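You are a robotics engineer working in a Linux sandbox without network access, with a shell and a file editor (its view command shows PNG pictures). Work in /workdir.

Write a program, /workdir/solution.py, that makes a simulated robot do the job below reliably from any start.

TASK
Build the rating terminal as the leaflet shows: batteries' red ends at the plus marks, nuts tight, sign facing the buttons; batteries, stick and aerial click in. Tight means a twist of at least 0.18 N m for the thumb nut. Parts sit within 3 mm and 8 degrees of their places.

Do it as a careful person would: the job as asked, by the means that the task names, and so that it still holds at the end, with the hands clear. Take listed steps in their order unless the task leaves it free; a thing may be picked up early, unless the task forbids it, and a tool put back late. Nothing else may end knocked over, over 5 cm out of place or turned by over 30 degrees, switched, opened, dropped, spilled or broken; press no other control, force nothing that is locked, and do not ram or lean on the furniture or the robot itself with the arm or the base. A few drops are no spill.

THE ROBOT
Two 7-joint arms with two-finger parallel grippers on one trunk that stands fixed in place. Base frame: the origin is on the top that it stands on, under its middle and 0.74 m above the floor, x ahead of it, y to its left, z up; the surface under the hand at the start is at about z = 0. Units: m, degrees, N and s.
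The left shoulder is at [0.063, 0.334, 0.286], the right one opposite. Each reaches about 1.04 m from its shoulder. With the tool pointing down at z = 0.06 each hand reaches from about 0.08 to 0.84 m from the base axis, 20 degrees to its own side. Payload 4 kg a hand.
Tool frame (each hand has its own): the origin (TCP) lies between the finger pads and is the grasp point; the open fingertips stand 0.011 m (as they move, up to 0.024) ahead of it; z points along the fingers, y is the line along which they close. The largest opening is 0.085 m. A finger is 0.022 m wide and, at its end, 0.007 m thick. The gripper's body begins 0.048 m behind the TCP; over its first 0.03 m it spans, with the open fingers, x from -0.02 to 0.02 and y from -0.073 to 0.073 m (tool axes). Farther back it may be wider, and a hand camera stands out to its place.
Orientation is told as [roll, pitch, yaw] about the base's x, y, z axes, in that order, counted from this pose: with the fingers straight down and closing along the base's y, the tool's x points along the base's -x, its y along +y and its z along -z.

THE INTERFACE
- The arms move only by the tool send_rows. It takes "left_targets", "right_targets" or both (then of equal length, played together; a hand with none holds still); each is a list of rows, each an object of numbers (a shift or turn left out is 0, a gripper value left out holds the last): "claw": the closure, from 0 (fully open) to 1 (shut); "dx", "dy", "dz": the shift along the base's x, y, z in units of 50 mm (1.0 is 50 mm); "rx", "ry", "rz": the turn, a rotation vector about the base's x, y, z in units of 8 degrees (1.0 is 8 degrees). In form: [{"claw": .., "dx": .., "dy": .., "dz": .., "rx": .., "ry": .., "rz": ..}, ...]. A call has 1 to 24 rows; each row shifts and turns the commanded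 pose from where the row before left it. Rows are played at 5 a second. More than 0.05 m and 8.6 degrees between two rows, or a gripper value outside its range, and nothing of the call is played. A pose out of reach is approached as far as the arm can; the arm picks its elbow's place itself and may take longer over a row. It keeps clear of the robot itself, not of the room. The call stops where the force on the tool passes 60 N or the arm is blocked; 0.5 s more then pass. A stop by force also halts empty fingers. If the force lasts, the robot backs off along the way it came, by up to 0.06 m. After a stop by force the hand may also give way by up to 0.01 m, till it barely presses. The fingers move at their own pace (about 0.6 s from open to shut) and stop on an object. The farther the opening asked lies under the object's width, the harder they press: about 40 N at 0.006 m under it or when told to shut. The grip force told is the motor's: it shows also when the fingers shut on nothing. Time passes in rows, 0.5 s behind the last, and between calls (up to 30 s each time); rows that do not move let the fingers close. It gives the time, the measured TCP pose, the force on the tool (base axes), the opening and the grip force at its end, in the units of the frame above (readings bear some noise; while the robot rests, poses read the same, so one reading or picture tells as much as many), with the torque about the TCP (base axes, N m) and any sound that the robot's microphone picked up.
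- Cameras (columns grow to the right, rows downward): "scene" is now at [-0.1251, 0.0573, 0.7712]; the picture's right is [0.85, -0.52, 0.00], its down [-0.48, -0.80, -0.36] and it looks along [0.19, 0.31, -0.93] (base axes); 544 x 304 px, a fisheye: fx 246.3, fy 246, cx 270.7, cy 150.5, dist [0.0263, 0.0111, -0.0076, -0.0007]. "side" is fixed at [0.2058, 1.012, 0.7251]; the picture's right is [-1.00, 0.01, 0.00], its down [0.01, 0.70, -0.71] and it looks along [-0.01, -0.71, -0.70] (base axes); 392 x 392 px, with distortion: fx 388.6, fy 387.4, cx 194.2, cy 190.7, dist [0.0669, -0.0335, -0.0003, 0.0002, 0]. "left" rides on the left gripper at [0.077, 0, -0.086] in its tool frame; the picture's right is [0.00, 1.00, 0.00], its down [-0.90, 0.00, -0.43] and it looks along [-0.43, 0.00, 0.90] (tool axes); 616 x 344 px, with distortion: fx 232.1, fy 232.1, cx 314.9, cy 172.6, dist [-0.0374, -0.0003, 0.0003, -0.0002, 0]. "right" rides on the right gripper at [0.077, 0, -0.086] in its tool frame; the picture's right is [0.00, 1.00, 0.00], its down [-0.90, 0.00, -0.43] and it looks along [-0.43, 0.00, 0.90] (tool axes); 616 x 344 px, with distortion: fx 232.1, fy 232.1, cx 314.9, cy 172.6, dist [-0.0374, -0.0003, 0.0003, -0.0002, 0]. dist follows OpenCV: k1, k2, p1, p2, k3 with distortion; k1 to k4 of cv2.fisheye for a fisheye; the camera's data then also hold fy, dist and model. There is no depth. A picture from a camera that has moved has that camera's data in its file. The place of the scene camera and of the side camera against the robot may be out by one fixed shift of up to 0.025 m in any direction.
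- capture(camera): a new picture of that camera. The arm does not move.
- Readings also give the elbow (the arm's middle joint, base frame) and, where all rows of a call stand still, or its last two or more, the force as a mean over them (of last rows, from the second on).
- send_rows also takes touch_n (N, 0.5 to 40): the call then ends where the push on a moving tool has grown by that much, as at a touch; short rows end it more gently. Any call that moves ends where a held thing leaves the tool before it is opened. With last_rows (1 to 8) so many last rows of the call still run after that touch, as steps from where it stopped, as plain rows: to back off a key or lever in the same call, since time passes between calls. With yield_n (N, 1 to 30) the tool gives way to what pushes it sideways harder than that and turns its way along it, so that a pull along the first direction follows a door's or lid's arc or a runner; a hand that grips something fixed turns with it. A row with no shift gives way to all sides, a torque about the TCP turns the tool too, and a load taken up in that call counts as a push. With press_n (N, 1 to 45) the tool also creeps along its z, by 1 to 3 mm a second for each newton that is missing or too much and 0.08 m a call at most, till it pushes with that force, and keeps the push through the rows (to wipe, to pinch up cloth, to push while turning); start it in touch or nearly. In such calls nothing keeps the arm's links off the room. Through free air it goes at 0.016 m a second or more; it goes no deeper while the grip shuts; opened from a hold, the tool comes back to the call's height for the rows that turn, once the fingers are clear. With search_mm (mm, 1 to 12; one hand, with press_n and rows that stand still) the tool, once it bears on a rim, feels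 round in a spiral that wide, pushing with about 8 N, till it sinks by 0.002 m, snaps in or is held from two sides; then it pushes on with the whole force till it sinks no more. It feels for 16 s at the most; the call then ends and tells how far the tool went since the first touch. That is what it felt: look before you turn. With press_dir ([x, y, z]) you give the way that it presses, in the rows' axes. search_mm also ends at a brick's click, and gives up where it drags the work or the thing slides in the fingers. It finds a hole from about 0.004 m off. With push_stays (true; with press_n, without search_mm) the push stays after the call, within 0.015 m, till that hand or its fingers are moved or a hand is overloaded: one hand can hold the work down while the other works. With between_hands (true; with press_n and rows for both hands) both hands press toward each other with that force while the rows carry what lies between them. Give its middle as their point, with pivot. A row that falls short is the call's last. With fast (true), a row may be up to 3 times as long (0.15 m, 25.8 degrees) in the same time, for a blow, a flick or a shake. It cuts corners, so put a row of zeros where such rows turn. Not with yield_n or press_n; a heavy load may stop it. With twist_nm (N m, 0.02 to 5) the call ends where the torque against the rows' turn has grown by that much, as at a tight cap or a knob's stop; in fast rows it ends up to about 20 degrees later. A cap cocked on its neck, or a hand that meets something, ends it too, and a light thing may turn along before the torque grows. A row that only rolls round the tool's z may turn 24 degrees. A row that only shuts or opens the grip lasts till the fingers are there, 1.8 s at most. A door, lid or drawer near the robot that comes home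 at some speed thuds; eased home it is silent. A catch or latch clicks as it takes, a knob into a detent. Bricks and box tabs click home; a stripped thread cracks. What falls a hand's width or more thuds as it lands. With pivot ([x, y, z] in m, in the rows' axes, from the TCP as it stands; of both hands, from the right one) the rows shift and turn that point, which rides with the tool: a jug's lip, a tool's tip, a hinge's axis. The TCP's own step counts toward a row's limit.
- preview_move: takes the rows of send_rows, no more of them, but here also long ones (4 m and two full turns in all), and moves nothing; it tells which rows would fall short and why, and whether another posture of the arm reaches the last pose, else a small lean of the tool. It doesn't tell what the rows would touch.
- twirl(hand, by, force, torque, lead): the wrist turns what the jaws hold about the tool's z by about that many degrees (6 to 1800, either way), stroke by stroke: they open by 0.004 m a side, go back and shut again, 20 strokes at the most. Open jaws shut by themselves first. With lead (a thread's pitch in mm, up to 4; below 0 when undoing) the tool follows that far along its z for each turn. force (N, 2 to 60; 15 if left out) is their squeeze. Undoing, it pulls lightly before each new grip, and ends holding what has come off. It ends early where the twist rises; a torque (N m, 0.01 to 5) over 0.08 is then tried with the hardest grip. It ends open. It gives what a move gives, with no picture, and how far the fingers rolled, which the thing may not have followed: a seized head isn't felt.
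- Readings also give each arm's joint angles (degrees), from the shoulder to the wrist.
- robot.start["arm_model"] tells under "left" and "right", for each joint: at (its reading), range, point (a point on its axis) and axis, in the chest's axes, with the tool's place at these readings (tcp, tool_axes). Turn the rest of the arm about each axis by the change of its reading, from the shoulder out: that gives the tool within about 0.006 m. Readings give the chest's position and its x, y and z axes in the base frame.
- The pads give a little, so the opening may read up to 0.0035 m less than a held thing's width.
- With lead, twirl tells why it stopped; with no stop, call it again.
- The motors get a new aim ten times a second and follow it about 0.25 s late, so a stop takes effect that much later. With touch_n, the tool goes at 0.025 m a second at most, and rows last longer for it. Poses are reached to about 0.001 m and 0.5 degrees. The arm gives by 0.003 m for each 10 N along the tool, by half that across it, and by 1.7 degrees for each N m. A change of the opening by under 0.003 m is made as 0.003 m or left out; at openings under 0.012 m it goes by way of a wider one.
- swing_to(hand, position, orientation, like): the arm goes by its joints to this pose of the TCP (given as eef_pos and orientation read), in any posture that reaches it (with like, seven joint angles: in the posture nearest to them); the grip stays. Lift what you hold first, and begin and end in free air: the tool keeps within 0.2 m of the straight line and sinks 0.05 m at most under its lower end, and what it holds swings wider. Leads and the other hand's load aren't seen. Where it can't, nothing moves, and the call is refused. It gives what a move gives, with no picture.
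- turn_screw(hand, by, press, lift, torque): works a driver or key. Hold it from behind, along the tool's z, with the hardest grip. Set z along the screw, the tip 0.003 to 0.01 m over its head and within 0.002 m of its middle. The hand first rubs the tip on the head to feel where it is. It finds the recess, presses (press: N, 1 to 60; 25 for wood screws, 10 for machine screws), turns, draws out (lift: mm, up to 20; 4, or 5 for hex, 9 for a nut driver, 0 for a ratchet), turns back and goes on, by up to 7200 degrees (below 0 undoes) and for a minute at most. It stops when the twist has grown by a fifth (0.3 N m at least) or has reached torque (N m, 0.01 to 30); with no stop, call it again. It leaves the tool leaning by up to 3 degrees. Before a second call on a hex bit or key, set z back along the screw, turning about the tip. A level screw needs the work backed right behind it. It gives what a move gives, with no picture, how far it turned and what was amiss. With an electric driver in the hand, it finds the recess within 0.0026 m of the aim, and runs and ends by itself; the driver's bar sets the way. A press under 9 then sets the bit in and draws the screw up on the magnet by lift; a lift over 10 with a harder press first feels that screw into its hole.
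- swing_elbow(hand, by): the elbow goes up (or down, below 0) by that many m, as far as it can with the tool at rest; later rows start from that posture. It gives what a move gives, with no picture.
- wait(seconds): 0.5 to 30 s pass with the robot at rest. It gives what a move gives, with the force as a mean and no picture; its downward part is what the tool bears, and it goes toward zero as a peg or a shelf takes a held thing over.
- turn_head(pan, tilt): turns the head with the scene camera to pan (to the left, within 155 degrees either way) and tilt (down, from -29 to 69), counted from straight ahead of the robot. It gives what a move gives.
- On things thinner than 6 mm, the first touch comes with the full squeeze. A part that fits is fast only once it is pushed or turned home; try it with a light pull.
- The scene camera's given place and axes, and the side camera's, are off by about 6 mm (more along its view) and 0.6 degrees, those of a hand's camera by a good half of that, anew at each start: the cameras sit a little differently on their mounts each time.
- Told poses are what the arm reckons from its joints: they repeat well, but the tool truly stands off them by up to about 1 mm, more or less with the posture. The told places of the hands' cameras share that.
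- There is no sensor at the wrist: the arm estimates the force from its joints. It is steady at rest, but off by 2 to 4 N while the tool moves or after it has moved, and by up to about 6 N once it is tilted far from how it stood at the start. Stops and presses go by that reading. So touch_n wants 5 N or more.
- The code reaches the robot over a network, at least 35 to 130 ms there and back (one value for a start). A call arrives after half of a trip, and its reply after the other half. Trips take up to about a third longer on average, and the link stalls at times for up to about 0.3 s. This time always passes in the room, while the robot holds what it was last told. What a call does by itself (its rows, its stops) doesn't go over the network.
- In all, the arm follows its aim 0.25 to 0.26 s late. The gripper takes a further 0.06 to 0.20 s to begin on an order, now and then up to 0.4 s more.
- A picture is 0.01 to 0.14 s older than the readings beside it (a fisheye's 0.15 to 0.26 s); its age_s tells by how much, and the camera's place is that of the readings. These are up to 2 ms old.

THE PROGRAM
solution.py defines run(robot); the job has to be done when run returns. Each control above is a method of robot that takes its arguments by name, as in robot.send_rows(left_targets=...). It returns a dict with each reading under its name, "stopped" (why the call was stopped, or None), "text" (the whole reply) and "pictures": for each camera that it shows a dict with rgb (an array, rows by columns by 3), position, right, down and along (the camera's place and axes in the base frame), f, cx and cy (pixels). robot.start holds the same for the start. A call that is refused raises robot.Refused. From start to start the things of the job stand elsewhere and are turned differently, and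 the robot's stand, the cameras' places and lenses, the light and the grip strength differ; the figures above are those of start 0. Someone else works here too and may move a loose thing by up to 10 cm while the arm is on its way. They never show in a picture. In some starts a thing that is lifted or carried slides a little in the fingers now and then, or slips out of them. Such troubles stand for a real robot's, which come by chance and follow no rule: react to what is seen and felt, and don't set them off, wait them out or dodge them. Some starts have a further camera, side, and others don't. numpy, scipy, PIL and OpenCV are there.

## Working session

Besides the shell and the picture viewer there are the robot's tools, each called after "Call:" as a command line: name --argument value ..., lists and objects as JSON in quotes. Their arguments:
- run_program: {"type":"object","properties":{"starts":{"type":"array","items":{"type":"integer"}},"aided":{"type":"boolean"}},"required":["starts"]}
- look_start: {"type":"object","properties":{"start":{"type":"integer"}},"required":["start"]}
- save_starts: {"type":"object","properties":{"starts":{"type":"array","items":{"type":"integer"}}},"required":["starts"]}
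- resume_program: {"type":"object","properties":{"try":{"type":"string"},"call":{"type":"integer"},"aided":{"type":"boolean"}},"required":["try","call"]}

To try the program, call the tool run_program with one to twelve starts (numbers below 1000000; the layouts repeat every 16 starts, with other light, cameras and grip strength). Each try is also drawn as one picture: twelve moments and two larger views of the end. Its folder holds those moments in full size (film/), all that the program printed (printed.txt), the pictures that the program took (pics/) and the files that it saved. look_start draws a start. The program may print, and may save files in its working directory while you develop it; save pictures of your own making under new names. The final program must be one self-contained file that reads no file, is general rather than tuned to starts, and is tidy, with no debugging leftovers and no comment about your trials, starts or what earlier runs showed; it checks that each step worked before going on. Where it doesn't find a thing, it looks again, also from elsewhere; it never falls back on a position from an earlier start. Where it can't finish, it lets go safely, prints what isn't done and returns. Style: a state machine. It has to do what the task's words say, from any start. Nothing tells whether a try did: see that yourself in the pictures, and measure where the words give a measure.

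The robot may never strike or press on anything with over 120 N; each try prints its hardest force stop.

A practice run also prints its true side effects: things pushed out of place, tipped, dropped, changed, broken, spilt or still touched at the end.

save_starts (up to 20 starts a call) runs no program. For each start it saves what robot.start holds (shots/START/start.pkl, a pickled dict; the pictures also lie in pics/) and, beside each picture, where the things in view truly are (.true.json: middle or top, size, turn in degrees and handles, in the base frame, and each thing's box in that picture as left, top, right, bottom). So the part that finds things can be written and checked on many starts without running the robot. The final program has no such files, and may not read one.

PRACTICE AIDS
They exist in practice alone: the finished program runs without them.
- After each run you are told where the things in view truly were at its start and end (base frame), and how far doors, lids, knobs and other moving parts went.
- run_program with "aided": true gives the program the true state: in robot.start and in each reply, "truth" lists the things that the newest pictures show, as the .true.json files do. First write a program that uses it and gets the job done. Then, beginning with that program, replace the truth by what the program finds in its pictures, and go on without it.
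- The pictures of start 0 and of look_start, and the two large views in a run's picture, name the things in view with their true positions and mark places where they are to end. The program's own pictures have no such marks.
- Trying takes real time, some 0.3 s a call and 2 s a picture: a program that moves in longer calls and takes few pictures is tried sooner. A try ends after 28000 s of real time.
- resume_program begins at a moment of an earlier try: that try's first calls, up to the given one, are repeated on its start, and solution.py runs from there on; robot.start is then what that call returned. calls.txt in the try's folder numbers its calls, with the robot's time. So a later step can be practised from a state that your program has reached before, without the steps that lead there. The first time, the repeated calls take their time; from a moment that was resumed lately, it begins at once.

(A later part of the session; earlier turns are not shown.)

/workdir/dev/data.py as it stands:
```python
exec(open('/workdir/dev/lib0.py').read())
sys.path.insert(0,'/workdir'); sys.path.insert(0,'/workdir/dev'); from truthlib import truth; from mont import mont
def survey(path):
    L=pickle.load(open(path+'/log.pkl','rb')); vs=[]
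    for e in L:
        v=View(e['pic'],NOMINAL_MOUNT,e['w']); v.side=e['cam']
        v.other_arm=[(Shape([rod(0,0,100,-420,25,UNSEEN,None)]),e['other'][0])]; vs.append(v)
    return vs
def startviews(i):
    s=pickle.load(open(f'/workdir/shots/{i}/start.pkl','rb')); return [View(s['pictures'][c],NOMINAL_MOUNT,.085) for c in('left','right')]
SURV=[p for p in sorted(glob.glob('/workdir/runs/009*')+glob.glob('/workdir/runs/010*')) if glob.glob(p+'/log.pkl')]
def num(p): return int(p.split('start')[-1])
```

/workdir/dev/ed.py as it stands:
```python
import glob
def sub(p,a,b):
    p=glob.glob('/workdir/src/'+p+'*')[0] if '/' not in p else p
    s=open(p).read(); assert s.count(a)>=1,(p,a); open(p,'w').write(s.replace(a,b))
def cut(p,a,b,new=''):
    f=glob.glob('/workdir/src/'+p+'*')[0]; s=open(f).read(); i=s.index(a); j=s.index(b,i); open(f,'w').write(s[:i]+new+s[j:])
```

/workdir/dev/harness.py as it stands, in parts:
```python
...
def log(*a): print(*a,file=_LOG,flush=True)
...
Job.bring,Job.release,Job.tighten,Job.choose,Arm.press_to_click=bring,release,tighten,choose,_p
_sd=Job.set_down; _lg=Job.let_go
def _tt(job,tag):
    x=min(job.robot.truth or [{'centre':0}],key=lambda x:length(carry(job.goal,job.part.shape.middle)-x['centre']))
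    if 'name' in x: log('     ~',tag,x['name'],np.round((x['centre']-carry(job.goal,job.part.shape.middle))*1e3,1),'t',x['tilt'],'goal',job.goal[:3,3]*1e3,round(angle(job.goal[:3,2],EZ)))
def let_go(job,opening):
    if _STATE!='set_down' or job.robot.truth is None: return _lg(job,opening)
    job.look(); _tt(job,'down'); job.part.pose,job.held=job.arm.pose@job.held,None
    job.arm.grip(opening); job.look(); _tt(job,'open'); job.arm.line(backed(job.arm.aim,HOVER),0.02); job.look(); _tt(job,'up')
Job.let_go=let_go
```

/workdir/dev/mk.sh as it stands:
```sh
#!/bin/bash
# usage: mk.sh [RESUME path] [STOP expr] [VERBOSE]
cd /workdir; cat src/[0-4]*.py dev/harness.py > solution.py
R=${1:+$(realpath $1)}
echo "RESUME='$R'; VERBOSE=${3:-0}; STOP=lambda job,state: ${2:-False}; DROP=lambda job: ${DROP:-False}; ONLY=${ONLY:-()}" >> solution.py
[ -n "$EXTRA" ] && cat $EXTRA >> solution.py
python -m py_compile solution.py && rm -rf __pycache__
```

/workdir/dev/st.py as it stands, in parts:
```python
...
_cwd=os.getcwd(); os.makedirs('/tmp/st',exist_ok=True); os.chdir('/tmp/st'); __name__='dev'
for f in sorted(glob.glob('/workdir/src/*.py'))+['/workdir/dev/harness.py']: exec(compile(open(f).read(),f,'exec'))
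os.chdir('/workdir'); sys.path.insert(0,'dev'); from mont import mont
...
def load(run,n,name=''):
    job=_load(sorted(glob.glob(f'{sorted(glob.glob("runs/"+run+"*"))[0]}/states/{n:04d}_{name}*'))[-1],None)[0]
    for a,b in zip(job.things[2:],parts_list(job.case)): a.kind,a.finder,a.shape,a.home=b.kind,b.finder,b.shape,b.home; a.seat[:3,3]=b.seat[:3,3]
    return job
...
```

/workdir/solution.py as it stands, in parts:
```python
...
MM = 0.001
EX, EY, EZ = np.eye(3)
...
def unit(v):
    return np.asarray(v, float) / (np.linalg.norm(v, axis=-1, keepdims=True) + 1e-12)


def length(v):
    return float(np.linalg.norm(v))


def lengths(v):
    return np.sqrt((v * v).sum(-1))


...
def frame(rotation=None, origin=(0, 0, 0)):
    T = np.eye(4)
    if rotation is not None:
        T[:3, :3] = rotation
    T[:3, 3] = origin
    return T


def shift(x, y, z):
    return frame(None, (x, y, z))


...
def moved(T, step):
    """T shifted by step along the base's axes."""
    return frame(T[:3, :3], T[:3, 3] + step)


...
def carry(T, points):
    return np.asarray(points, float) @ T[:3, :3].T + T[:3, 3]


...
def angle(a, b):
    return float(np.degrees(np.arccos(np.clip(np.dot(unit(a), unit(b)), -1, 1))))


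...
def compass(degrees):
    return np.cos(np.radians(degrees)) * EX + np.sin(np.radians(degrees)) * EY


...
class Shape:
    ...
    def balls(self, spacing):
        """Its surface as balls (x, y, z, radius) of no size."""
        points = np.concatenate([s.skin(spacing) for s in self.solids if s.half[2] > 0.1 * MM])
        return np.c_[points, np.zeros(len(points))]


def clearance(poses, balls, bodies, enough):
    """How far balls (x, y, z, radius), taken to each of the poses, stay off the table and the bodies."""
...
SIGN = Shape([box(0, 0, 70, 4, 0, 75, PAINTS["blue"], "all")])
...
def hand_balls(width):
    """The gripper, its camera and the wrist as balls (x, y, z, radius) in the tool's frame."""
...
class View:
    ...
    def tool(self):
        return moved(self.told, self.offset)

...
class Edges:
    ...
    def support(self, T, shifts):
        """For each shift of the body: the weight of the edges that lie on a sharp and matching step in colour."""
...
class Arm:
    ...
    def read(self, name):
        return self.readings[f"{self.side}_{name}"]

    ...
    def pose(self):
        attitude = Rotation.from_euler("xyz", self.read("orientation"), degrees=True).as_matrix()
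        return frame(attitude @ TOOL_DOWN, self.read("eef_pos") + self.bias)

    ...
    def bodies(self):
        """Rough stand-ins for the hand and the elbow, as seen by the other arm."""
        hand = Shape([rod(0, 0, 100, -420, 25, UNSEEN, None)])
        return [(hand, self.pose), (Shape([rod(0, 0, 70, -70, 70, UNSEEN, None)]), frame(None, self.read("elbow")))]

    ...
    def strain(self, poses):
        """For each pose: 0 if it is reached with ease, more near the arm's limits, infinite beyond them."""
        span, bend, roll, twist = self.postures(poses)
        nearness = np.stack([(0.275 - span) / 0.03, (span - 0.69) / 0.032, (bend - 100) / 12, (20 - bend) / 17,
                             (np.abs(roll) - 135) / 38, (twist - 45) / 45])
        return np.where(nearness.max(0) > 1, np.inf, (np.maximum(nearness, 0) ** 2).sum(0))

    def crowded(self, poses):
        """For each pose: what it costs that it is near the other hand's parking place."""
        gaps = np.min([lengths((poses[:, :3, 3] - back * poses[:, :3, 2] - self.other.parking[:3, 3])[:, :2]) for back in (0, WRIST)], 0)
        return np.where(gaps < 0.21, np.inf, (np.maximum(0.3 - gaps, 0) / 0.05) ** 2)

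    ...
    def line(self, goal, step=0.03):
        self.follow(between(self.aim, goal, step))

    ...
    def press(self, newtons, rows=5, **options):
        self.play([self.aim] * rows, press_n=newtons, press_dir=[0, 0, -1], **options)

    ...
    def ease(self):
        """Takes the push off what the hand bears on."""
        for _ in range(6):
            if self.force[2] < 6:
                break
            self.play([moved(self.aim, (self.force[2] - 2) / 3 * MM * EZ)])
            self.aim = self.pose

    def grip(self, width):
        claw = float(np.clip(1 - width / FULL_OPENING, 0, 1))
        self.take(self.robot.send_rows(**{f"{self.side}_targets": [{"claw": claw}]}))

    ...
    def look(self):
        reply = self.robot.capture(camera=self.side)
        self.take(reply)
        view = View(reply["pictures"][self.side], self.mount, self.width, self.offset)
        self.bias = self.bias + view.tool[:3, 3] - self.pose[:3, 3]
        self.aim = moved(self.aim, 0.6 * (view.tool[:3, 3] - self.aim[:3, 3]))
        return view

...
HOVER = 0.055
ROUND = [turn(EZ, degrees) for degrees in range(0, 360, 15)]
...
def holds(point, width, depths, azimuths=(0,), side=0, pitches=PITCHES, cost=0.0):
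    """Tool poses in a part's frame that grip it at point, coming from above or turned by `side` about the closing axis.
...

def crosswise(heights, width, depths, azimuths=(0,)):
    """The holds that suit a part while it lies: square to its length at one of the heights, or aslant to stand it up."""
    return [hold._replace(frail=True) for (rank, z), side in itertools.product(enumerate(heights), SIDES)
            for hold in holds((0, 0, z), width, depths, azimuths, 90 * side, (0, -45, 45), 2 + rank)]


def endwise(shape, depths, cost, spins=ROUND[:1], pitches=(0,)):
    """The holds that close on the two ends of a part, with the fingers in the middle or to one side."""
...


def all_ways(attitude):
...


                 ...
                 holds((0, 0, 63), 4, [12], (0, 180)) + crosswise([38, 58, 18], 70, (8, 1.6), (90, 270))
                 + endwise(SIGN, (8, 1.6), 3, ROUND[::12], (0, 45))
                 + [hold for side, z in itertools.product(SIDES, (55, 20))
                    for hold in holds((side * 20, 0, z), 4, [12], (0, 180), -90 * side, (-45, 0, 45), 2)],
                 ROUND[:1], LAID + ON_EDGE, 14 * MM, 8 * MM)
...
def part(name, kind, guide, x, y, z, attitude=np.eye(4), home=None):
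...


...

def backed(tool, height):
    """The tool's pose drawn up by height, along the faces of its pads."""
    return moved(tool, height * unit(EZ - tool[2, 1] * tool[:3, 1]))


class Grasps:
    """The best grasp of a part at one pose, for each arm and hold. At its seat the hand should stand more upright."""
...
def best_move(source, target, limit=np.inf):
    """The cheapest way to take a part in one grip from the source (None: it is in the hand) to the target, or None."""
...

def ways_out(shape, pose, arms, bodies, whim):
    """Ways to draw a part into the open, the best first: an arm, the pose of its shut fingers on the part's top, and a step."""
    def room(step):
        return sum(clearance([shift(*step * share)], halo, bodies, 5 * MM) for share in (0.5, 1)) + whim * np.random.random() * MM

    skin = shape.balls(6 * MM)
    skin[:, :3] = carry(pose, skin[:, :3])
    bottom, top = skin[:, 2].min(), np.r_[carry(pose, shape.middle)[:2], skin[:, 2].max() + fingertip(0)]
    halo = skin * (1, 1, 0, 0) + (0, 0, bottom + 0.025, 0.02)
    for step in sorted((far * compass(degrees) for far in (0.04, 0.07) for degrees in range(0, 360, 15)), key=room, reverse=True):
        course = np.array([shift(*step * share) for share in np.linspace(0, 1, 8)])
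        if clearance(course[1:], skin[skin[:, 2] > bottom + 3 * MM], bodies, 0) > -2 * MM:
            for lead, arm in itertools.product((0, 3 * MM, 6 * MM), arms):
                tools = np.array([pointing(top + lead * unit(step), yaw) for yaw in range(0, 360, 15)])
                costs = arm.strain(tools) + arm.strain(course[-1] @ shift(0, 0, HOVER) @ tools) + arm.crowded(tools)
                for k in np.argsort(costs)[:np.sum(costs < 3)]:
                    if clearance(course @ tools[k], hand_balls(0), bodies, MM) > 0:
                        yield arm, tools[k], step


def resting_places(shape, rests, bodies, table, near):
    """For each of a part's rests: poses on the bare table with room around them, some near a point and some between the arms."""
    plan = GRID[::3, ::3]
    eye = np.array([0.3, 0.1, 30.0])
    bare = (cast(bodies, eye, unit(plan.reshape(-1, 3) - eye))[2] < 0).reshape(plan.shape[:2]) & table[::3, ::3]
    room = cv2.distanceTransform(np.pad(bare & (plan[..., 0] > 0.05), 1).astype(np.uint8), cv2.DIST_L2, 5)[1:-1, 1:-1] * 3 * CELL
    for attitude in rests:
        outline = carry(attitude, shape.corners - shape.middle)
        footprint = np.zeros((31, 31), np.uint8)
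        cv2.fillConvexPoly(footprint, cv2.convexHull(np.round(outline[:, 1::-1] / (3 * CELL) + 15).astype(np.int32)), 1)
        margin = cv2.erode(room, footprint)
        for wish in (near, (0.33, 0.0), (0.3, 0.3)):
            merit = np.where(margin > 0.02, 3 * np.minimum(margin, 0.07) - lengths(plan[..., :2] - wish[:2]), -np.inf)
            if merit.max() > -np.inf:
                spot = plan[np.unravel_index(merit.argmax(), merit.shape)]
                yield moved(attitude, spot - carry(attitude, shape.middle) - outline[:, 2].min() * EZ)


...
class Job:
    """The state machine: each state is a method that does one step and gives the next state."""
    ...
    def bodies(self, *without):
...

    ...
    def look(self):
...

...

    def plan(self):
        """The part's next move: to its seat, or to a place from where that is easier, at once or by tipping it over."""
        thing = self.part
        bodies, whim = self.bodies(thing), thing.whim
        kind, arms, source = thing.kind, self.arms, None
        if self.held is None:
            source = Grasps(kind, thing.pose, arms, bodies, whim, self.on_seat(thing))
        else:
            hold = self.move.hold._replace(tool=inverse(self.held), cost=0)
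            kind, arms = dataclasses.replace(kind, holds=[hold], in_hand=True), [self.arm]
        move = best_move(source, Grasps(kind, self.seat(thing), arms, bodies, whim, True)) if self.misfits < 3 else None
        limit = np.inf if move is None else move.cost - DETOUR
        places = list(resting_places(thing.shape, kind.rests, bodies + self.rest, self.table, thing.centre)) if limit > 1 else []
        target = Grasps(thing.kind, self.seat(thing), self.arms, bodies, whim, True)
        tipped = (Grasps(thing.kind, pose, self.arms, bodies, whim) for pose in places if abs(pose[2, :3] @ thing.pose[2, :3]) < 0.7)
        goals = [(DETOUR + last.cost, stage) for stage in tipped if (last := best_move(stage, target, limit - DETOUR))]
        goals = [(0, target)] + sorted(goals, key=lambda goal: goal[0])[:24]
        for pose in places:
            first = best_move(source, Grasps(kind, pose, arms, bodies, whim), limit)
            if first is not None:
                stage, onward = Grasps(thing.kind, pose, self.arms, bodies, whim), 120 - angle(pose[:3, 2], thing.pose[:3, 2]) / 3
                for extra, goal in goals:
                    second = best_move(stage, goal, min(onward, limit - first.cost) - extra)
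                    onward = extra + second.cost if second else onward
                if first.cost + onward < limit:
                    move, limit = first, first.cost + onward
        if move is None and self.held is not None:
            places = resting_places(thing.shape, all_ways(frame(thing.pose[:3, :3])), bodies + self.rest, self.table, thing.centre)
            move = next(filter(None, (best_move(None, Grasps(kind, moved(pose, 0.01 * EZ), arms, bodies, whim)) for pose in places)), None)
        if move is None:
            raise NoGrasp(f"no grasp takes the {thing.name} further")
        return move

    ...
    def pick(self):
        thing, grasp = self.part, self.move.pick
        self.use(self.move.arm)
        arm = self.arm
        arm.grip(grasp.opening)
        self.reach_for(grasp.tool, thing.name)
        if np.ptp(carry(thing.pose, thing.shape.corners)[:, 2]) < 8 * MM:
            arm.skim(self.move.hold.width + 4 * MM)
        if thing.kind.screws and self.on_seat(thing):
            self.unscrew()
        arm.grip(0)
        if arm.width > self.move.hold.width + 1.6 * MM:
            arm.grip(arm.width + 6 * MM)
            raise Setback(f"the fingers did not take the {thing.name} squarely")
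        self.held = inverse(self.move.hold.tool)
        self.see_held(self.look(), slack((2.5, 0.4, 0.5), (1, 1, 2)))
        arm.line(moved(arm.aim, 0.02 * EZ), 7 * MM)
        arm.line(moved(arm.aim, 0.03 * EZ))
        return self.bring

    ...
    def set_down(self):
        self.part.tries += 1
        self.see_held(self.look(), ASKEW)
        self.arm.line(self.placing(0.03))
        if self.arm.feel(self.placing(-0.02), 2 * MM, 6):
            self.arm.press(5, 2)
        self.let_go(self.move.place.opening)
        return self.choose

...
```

```bash
cd /workdir; cat > /tmp/e.py <<'E'
exec(open('/workdir/dev/ed.py').read())
sub('40','''            self.arm.press(5, 2)
        self.let_go(''','''            self.arm.press(5, 2)
        self.arm.grip(self.arm.width + 0.8 * MM)  # fingers that open at once would kick it over
        self.let_go(''')
sub('40','if np.ptp(carry(thing.pose, thing.shape.corners)[:, 2]) < 8 * MM:','if lies_flat(thing.shape, thing.pose):')
sub('40','''            first = best_move(source, Grasps(kind, pose, arms, bodies, whim), limit)
''','''            first = best_move(source, Grasps(kind, moved(pose, 0.01 * lies_flat(thing.shape, pose) * EZ), arms, bodies, whim), limit)
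''')
sub('35','''def backed(tool, height):''','''def lies_flat(shape, pose):
    """Whether a part lies so flat that the fingertips have to reach below it or skim its support."""
    return np.ptp(carry(pose, shape.corners)[:, 2]) < 8 * MM


def unhandiness(arms, points):
    """For each point: how far it lies outside the rings in which an upright hand is well at ease."""
    radii = np.array([lengths((points - arm.shoulder)[..., :2]) for arm in arms])
    return np.maximum(np.abs(radii - 0.48) - 0.17, 0).min(0)


def backed(tool, height):''')
sub('35','''def crosswise(heights, width, depths, azimuths=(0,)):''','''def crosswise(heights, width, depths, azimuths=(0,), pitches=(0, -45, 45)):''')
sub('35','90 * side, (0, -45, 45), 2 + rank)','90 * side, pitches, 2 + rank)')
sub('35','''endwise(SIGN, (8, 1.6), 3, ROUND[::12], (0, 45))
''','''endwise(SIGN, (8, 1.6), 3, ROUND[::12], (0, 45))
                 + crosswise([38], 70, [1.6], (90, 270), (-25, 25)) + endwise(SIGN, [1.6], 3, ROUND[::12], (-25, 25))
''')
sub('35','def resting_places(shape, rests, bodies, table, near):','def resting_places(shape, rests, arms, bodies, table, near):')
sub('35','''        margin = cv2.erode(room, footprint)
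        for wish in (near, (0.33, 0.0), (0.3, 0.3)):
            merit = np.where(margin > 0.02, 3 * np.minimum(margin, 0.07) - lengths(plan[..., :2] - wish[:2]), -np.inf)
''','''        margin = cv2.erode(room, footprint)
        fitness = np.where(margin > 0.02, 3 * np.minimum(margin, 0.07) - 4 * unhandiness(arms, plan), -np.inf)
        for wish in (near, (0.33, 0.0), (0.3, 0.3)):
            merit = fitness - lengths(plan[..., :2] - wish[:2])
''')
sub('40','resting_places(thing.shape, kind.rests, bodies + self.rest, self.table, thing.centre)','self.resting_places(kind.rests)')
sub('40','resting_places(thing.shape, all_ways(frame(thing.pose[:3, :3])), bodies + self.rest, self.table, thing.centre)','self.resting_places(all_ways(frame(thing.pose[:3, :3])))')
sub('40','''    def plan(self):''','''    def resting_places(self, rests):
        return resting_places(self.part.shape, rests, self.arms, self.bodies(self.part) + self.rest, self.table, self.part.centre)

    def plan(self):''')
cut('35','def ways_out(','def resting_places','''def ways_out(shape, pose, arms, bodies, whim):
    """Ways to draw a part into the open, the best first: an arm, the pose of its shut fingers on the part's top, and a step."""
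    def merit(step):
        room = sum(clearance([shift(*step * share)], halo, bodies, 5 * MM) for share in (0.5, 1))
        return room - 0.1 * unhandiness(arms, top + step) + whim * np.random.random() * MM

    skin = shape.balls(6 * MM)
    skin[:, :3] = carry(pose, skin[:, :3])
    bottom, top = skin[:, 2].min(), np.r_[carry(pose, shape.middle)[:2], skin[:, 2].max()]
    halo = skin * (1, 1, 0, 0) + (0, 0, bottom + 0.025, 0.02)
    for step in sorted((far * compass(degrees) for far in (0.04, 0.07) for degrees in range(0, 360, 15)), key=merit, reverse=True):
        course = np.array([shift(*step * share) for share in np.linspace(0, 1, 8)])
        if clearance(course[1:], skin[skin[:, 2] > bottom + 3 * MM], bodies, 0) > -2 * MM:
            for pitches, lead, arm in itertools.product(([0], (-25, 25)), (0, 3, 6), arms):
                tools = np.array([hold.tool for hold in holds(top / MM + lead * unit(step), 0, [0], range(0, 360, 15), 0, pitches)])
                costs = 3 * arm.strain(tools) + arm.strain(course[-1] @ shift(0, 0, HOVER) @ tools) + arm.crowded(tools)
                for k in np.argsort(costs)[:np.sum(costs < 3)]:
                    if clearance(course @ tools[k], hand_balls(0), bodies, MM) > 0:
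                        yield arm, tools[k], step


''')
E
python /tmp/e.py; cat > /tmp/t.py <<'E'
exec(open('/workdir/dev/st.py').read())
job=load('040_start58',861,'draw_out'); job.left.barred=[]; job.right.barred=[]
p=job.part; p.tries=1; t0=time.time(); m=job.plan(); print(len(p.kind.holds),time.time()-t0,m.arm.side,m.cost,m.pick.tool[:3,2].round(2),carry(m.goal,p.shape.middle),m.goal[2,:3])
for a,T,s in itertools.islice(ways_out(p.shape,p.pose,job.arms,job.bodies(p),0),2): print(a.side,T[:3,2:].T.round(3),s)
E
python /tmp/t.py
python - <<'E'
import re
s=open('/workdir/dev/harness.py').read()
i=s.index('_sd=Job.set_down')
s=s[:i]+'''_lg=Job.let_go
def _tt(job,tag):
    x=min(job.robot.truth or [{'centre':0}],key=lambda x:length(carry(job.goal,job.part.shape.middle)-x['centre']))
    if 'name' in x: log('     ~',tag,x['name'],np.round((x['centre']-carry(job.goal,job.part.shape.middle))*1e3,1),'t',x['tilt'],'goal',job.goal[:3,3]*1e3,round(angle(job.goal[:3,2],EZ)),'w',job.arm.width)
def let_go(job,opening):
    if _STATE!='set_down' or job.robot.truth is None: return _lg(job,opening)
    job.look(); _tt(job,'loose'); job.part.pose,job.held=job.arm.pose@job.held,None
    job.arm.grip(opening); job.arm.line(backed(job.arm.aim,HOVER),0.02); job.look(); _tt(job,'up')
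Job.let_go=let_go
'''
open('/workdir/dev/harness.py','w').write(s)
E
DROP="3*(job.part.name=='sign')" ONLY="('face plate','sign')" dev/mk.sh; tail -1 solution.py
```

```text
190 3.03692626953125 left 9.021717440250164 [-0.42 -0.01 -0.91] [ 0.44 -0.13  0.01] [0. 1. 0.]
left [[-0.37 -0.21 -0.91]
 [ 0.17  0.39  0.03]] [-0.01  0.04  0.  ]
left [[-0.41 -0.11 -0.91]
 [ 0.17  0.38  0.03]] [-0.01  0.04  0.  ]
RESUME=''; VERBOSE=0; STOP=lambda job,state: False; DROP=lambda job: 3*(job.part.name=='sign'); ONLY=('face plate','sign')
```

```bash
cd /workdir; ls; ls dev src; wc -l src/*.py solution.py; cat dev/mk.sh; ls -d runs/* 2>/dev/null | tail -5
```

```text
dev
pics
runs
shots
solution.py
src
start0
truthlib.py
v
dev:
L004.pkl
ba.py
base.py
c1.py
cal0.pkl
calb.py
case0.pkl
ch.py
cy.sh
d1.py
d2.py
data.py
dims.py
e1.py
e2.py
e3.py
e4.py
ed.py
fb.py
fb.sh
fc.py
fc.sh
fd.py
fe.py
fv.py
fw.py
g1.py
g2.py
g3.py
g4.py
g5.py
g6.py
g7.py
g8.py
gd.py
gs.py
harness.py
hb.py
hc.py
hd.py
hs.py
ins.py
ip.py
l1.py
lg.sh
lib0.py
mk.sh
mm.sh
mock.py
mont.py
nv.py
p1.py
p2.py
plate0.pkl
pp.py
pv.py
r1.py
sb.sh
st.py
t1.py
tb.py
w1.py
x.py

src:
00_head.py
10_geometry.py
15_models.py
20_vision.py
25_finding.py
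30_arm.py
35_parts.py
40_job.py
    15 src/00_head.py
   337 src/10_geometry.py
   125 src/15_models.py
   301 src/20_vision.py
   351 src/25_finding.py
   342 src/30_arm.py
   268 src/35_parts.py
   720 src/40_job.py
  2613 solution.py
  5072 total
#!/bin/bash
# usage: mk.sh [RESUME path] [STOP expr] [VERBOSE]
cd /workdir; cat src/[0-4]*.py dev/harness.py > solution.py
R=${1:+$(realpath $1)}
echo "RESUME='$R'; VERBOSE=${3:-0}; STOP=lambda job,state: ${2:-False}; DROP=lambda job: ${DROP:-False}; ONLY=${ONLY:-()}" >> solution.py
[ -n "$EXTRA" ] && cat $EXTRA >> solution.py
python -m py_compile solution.py && rm -rf __pycache__
runs/038_start61
runs/038_start62
runs/038_start63
runs/039_start63
runs/040_start58
```

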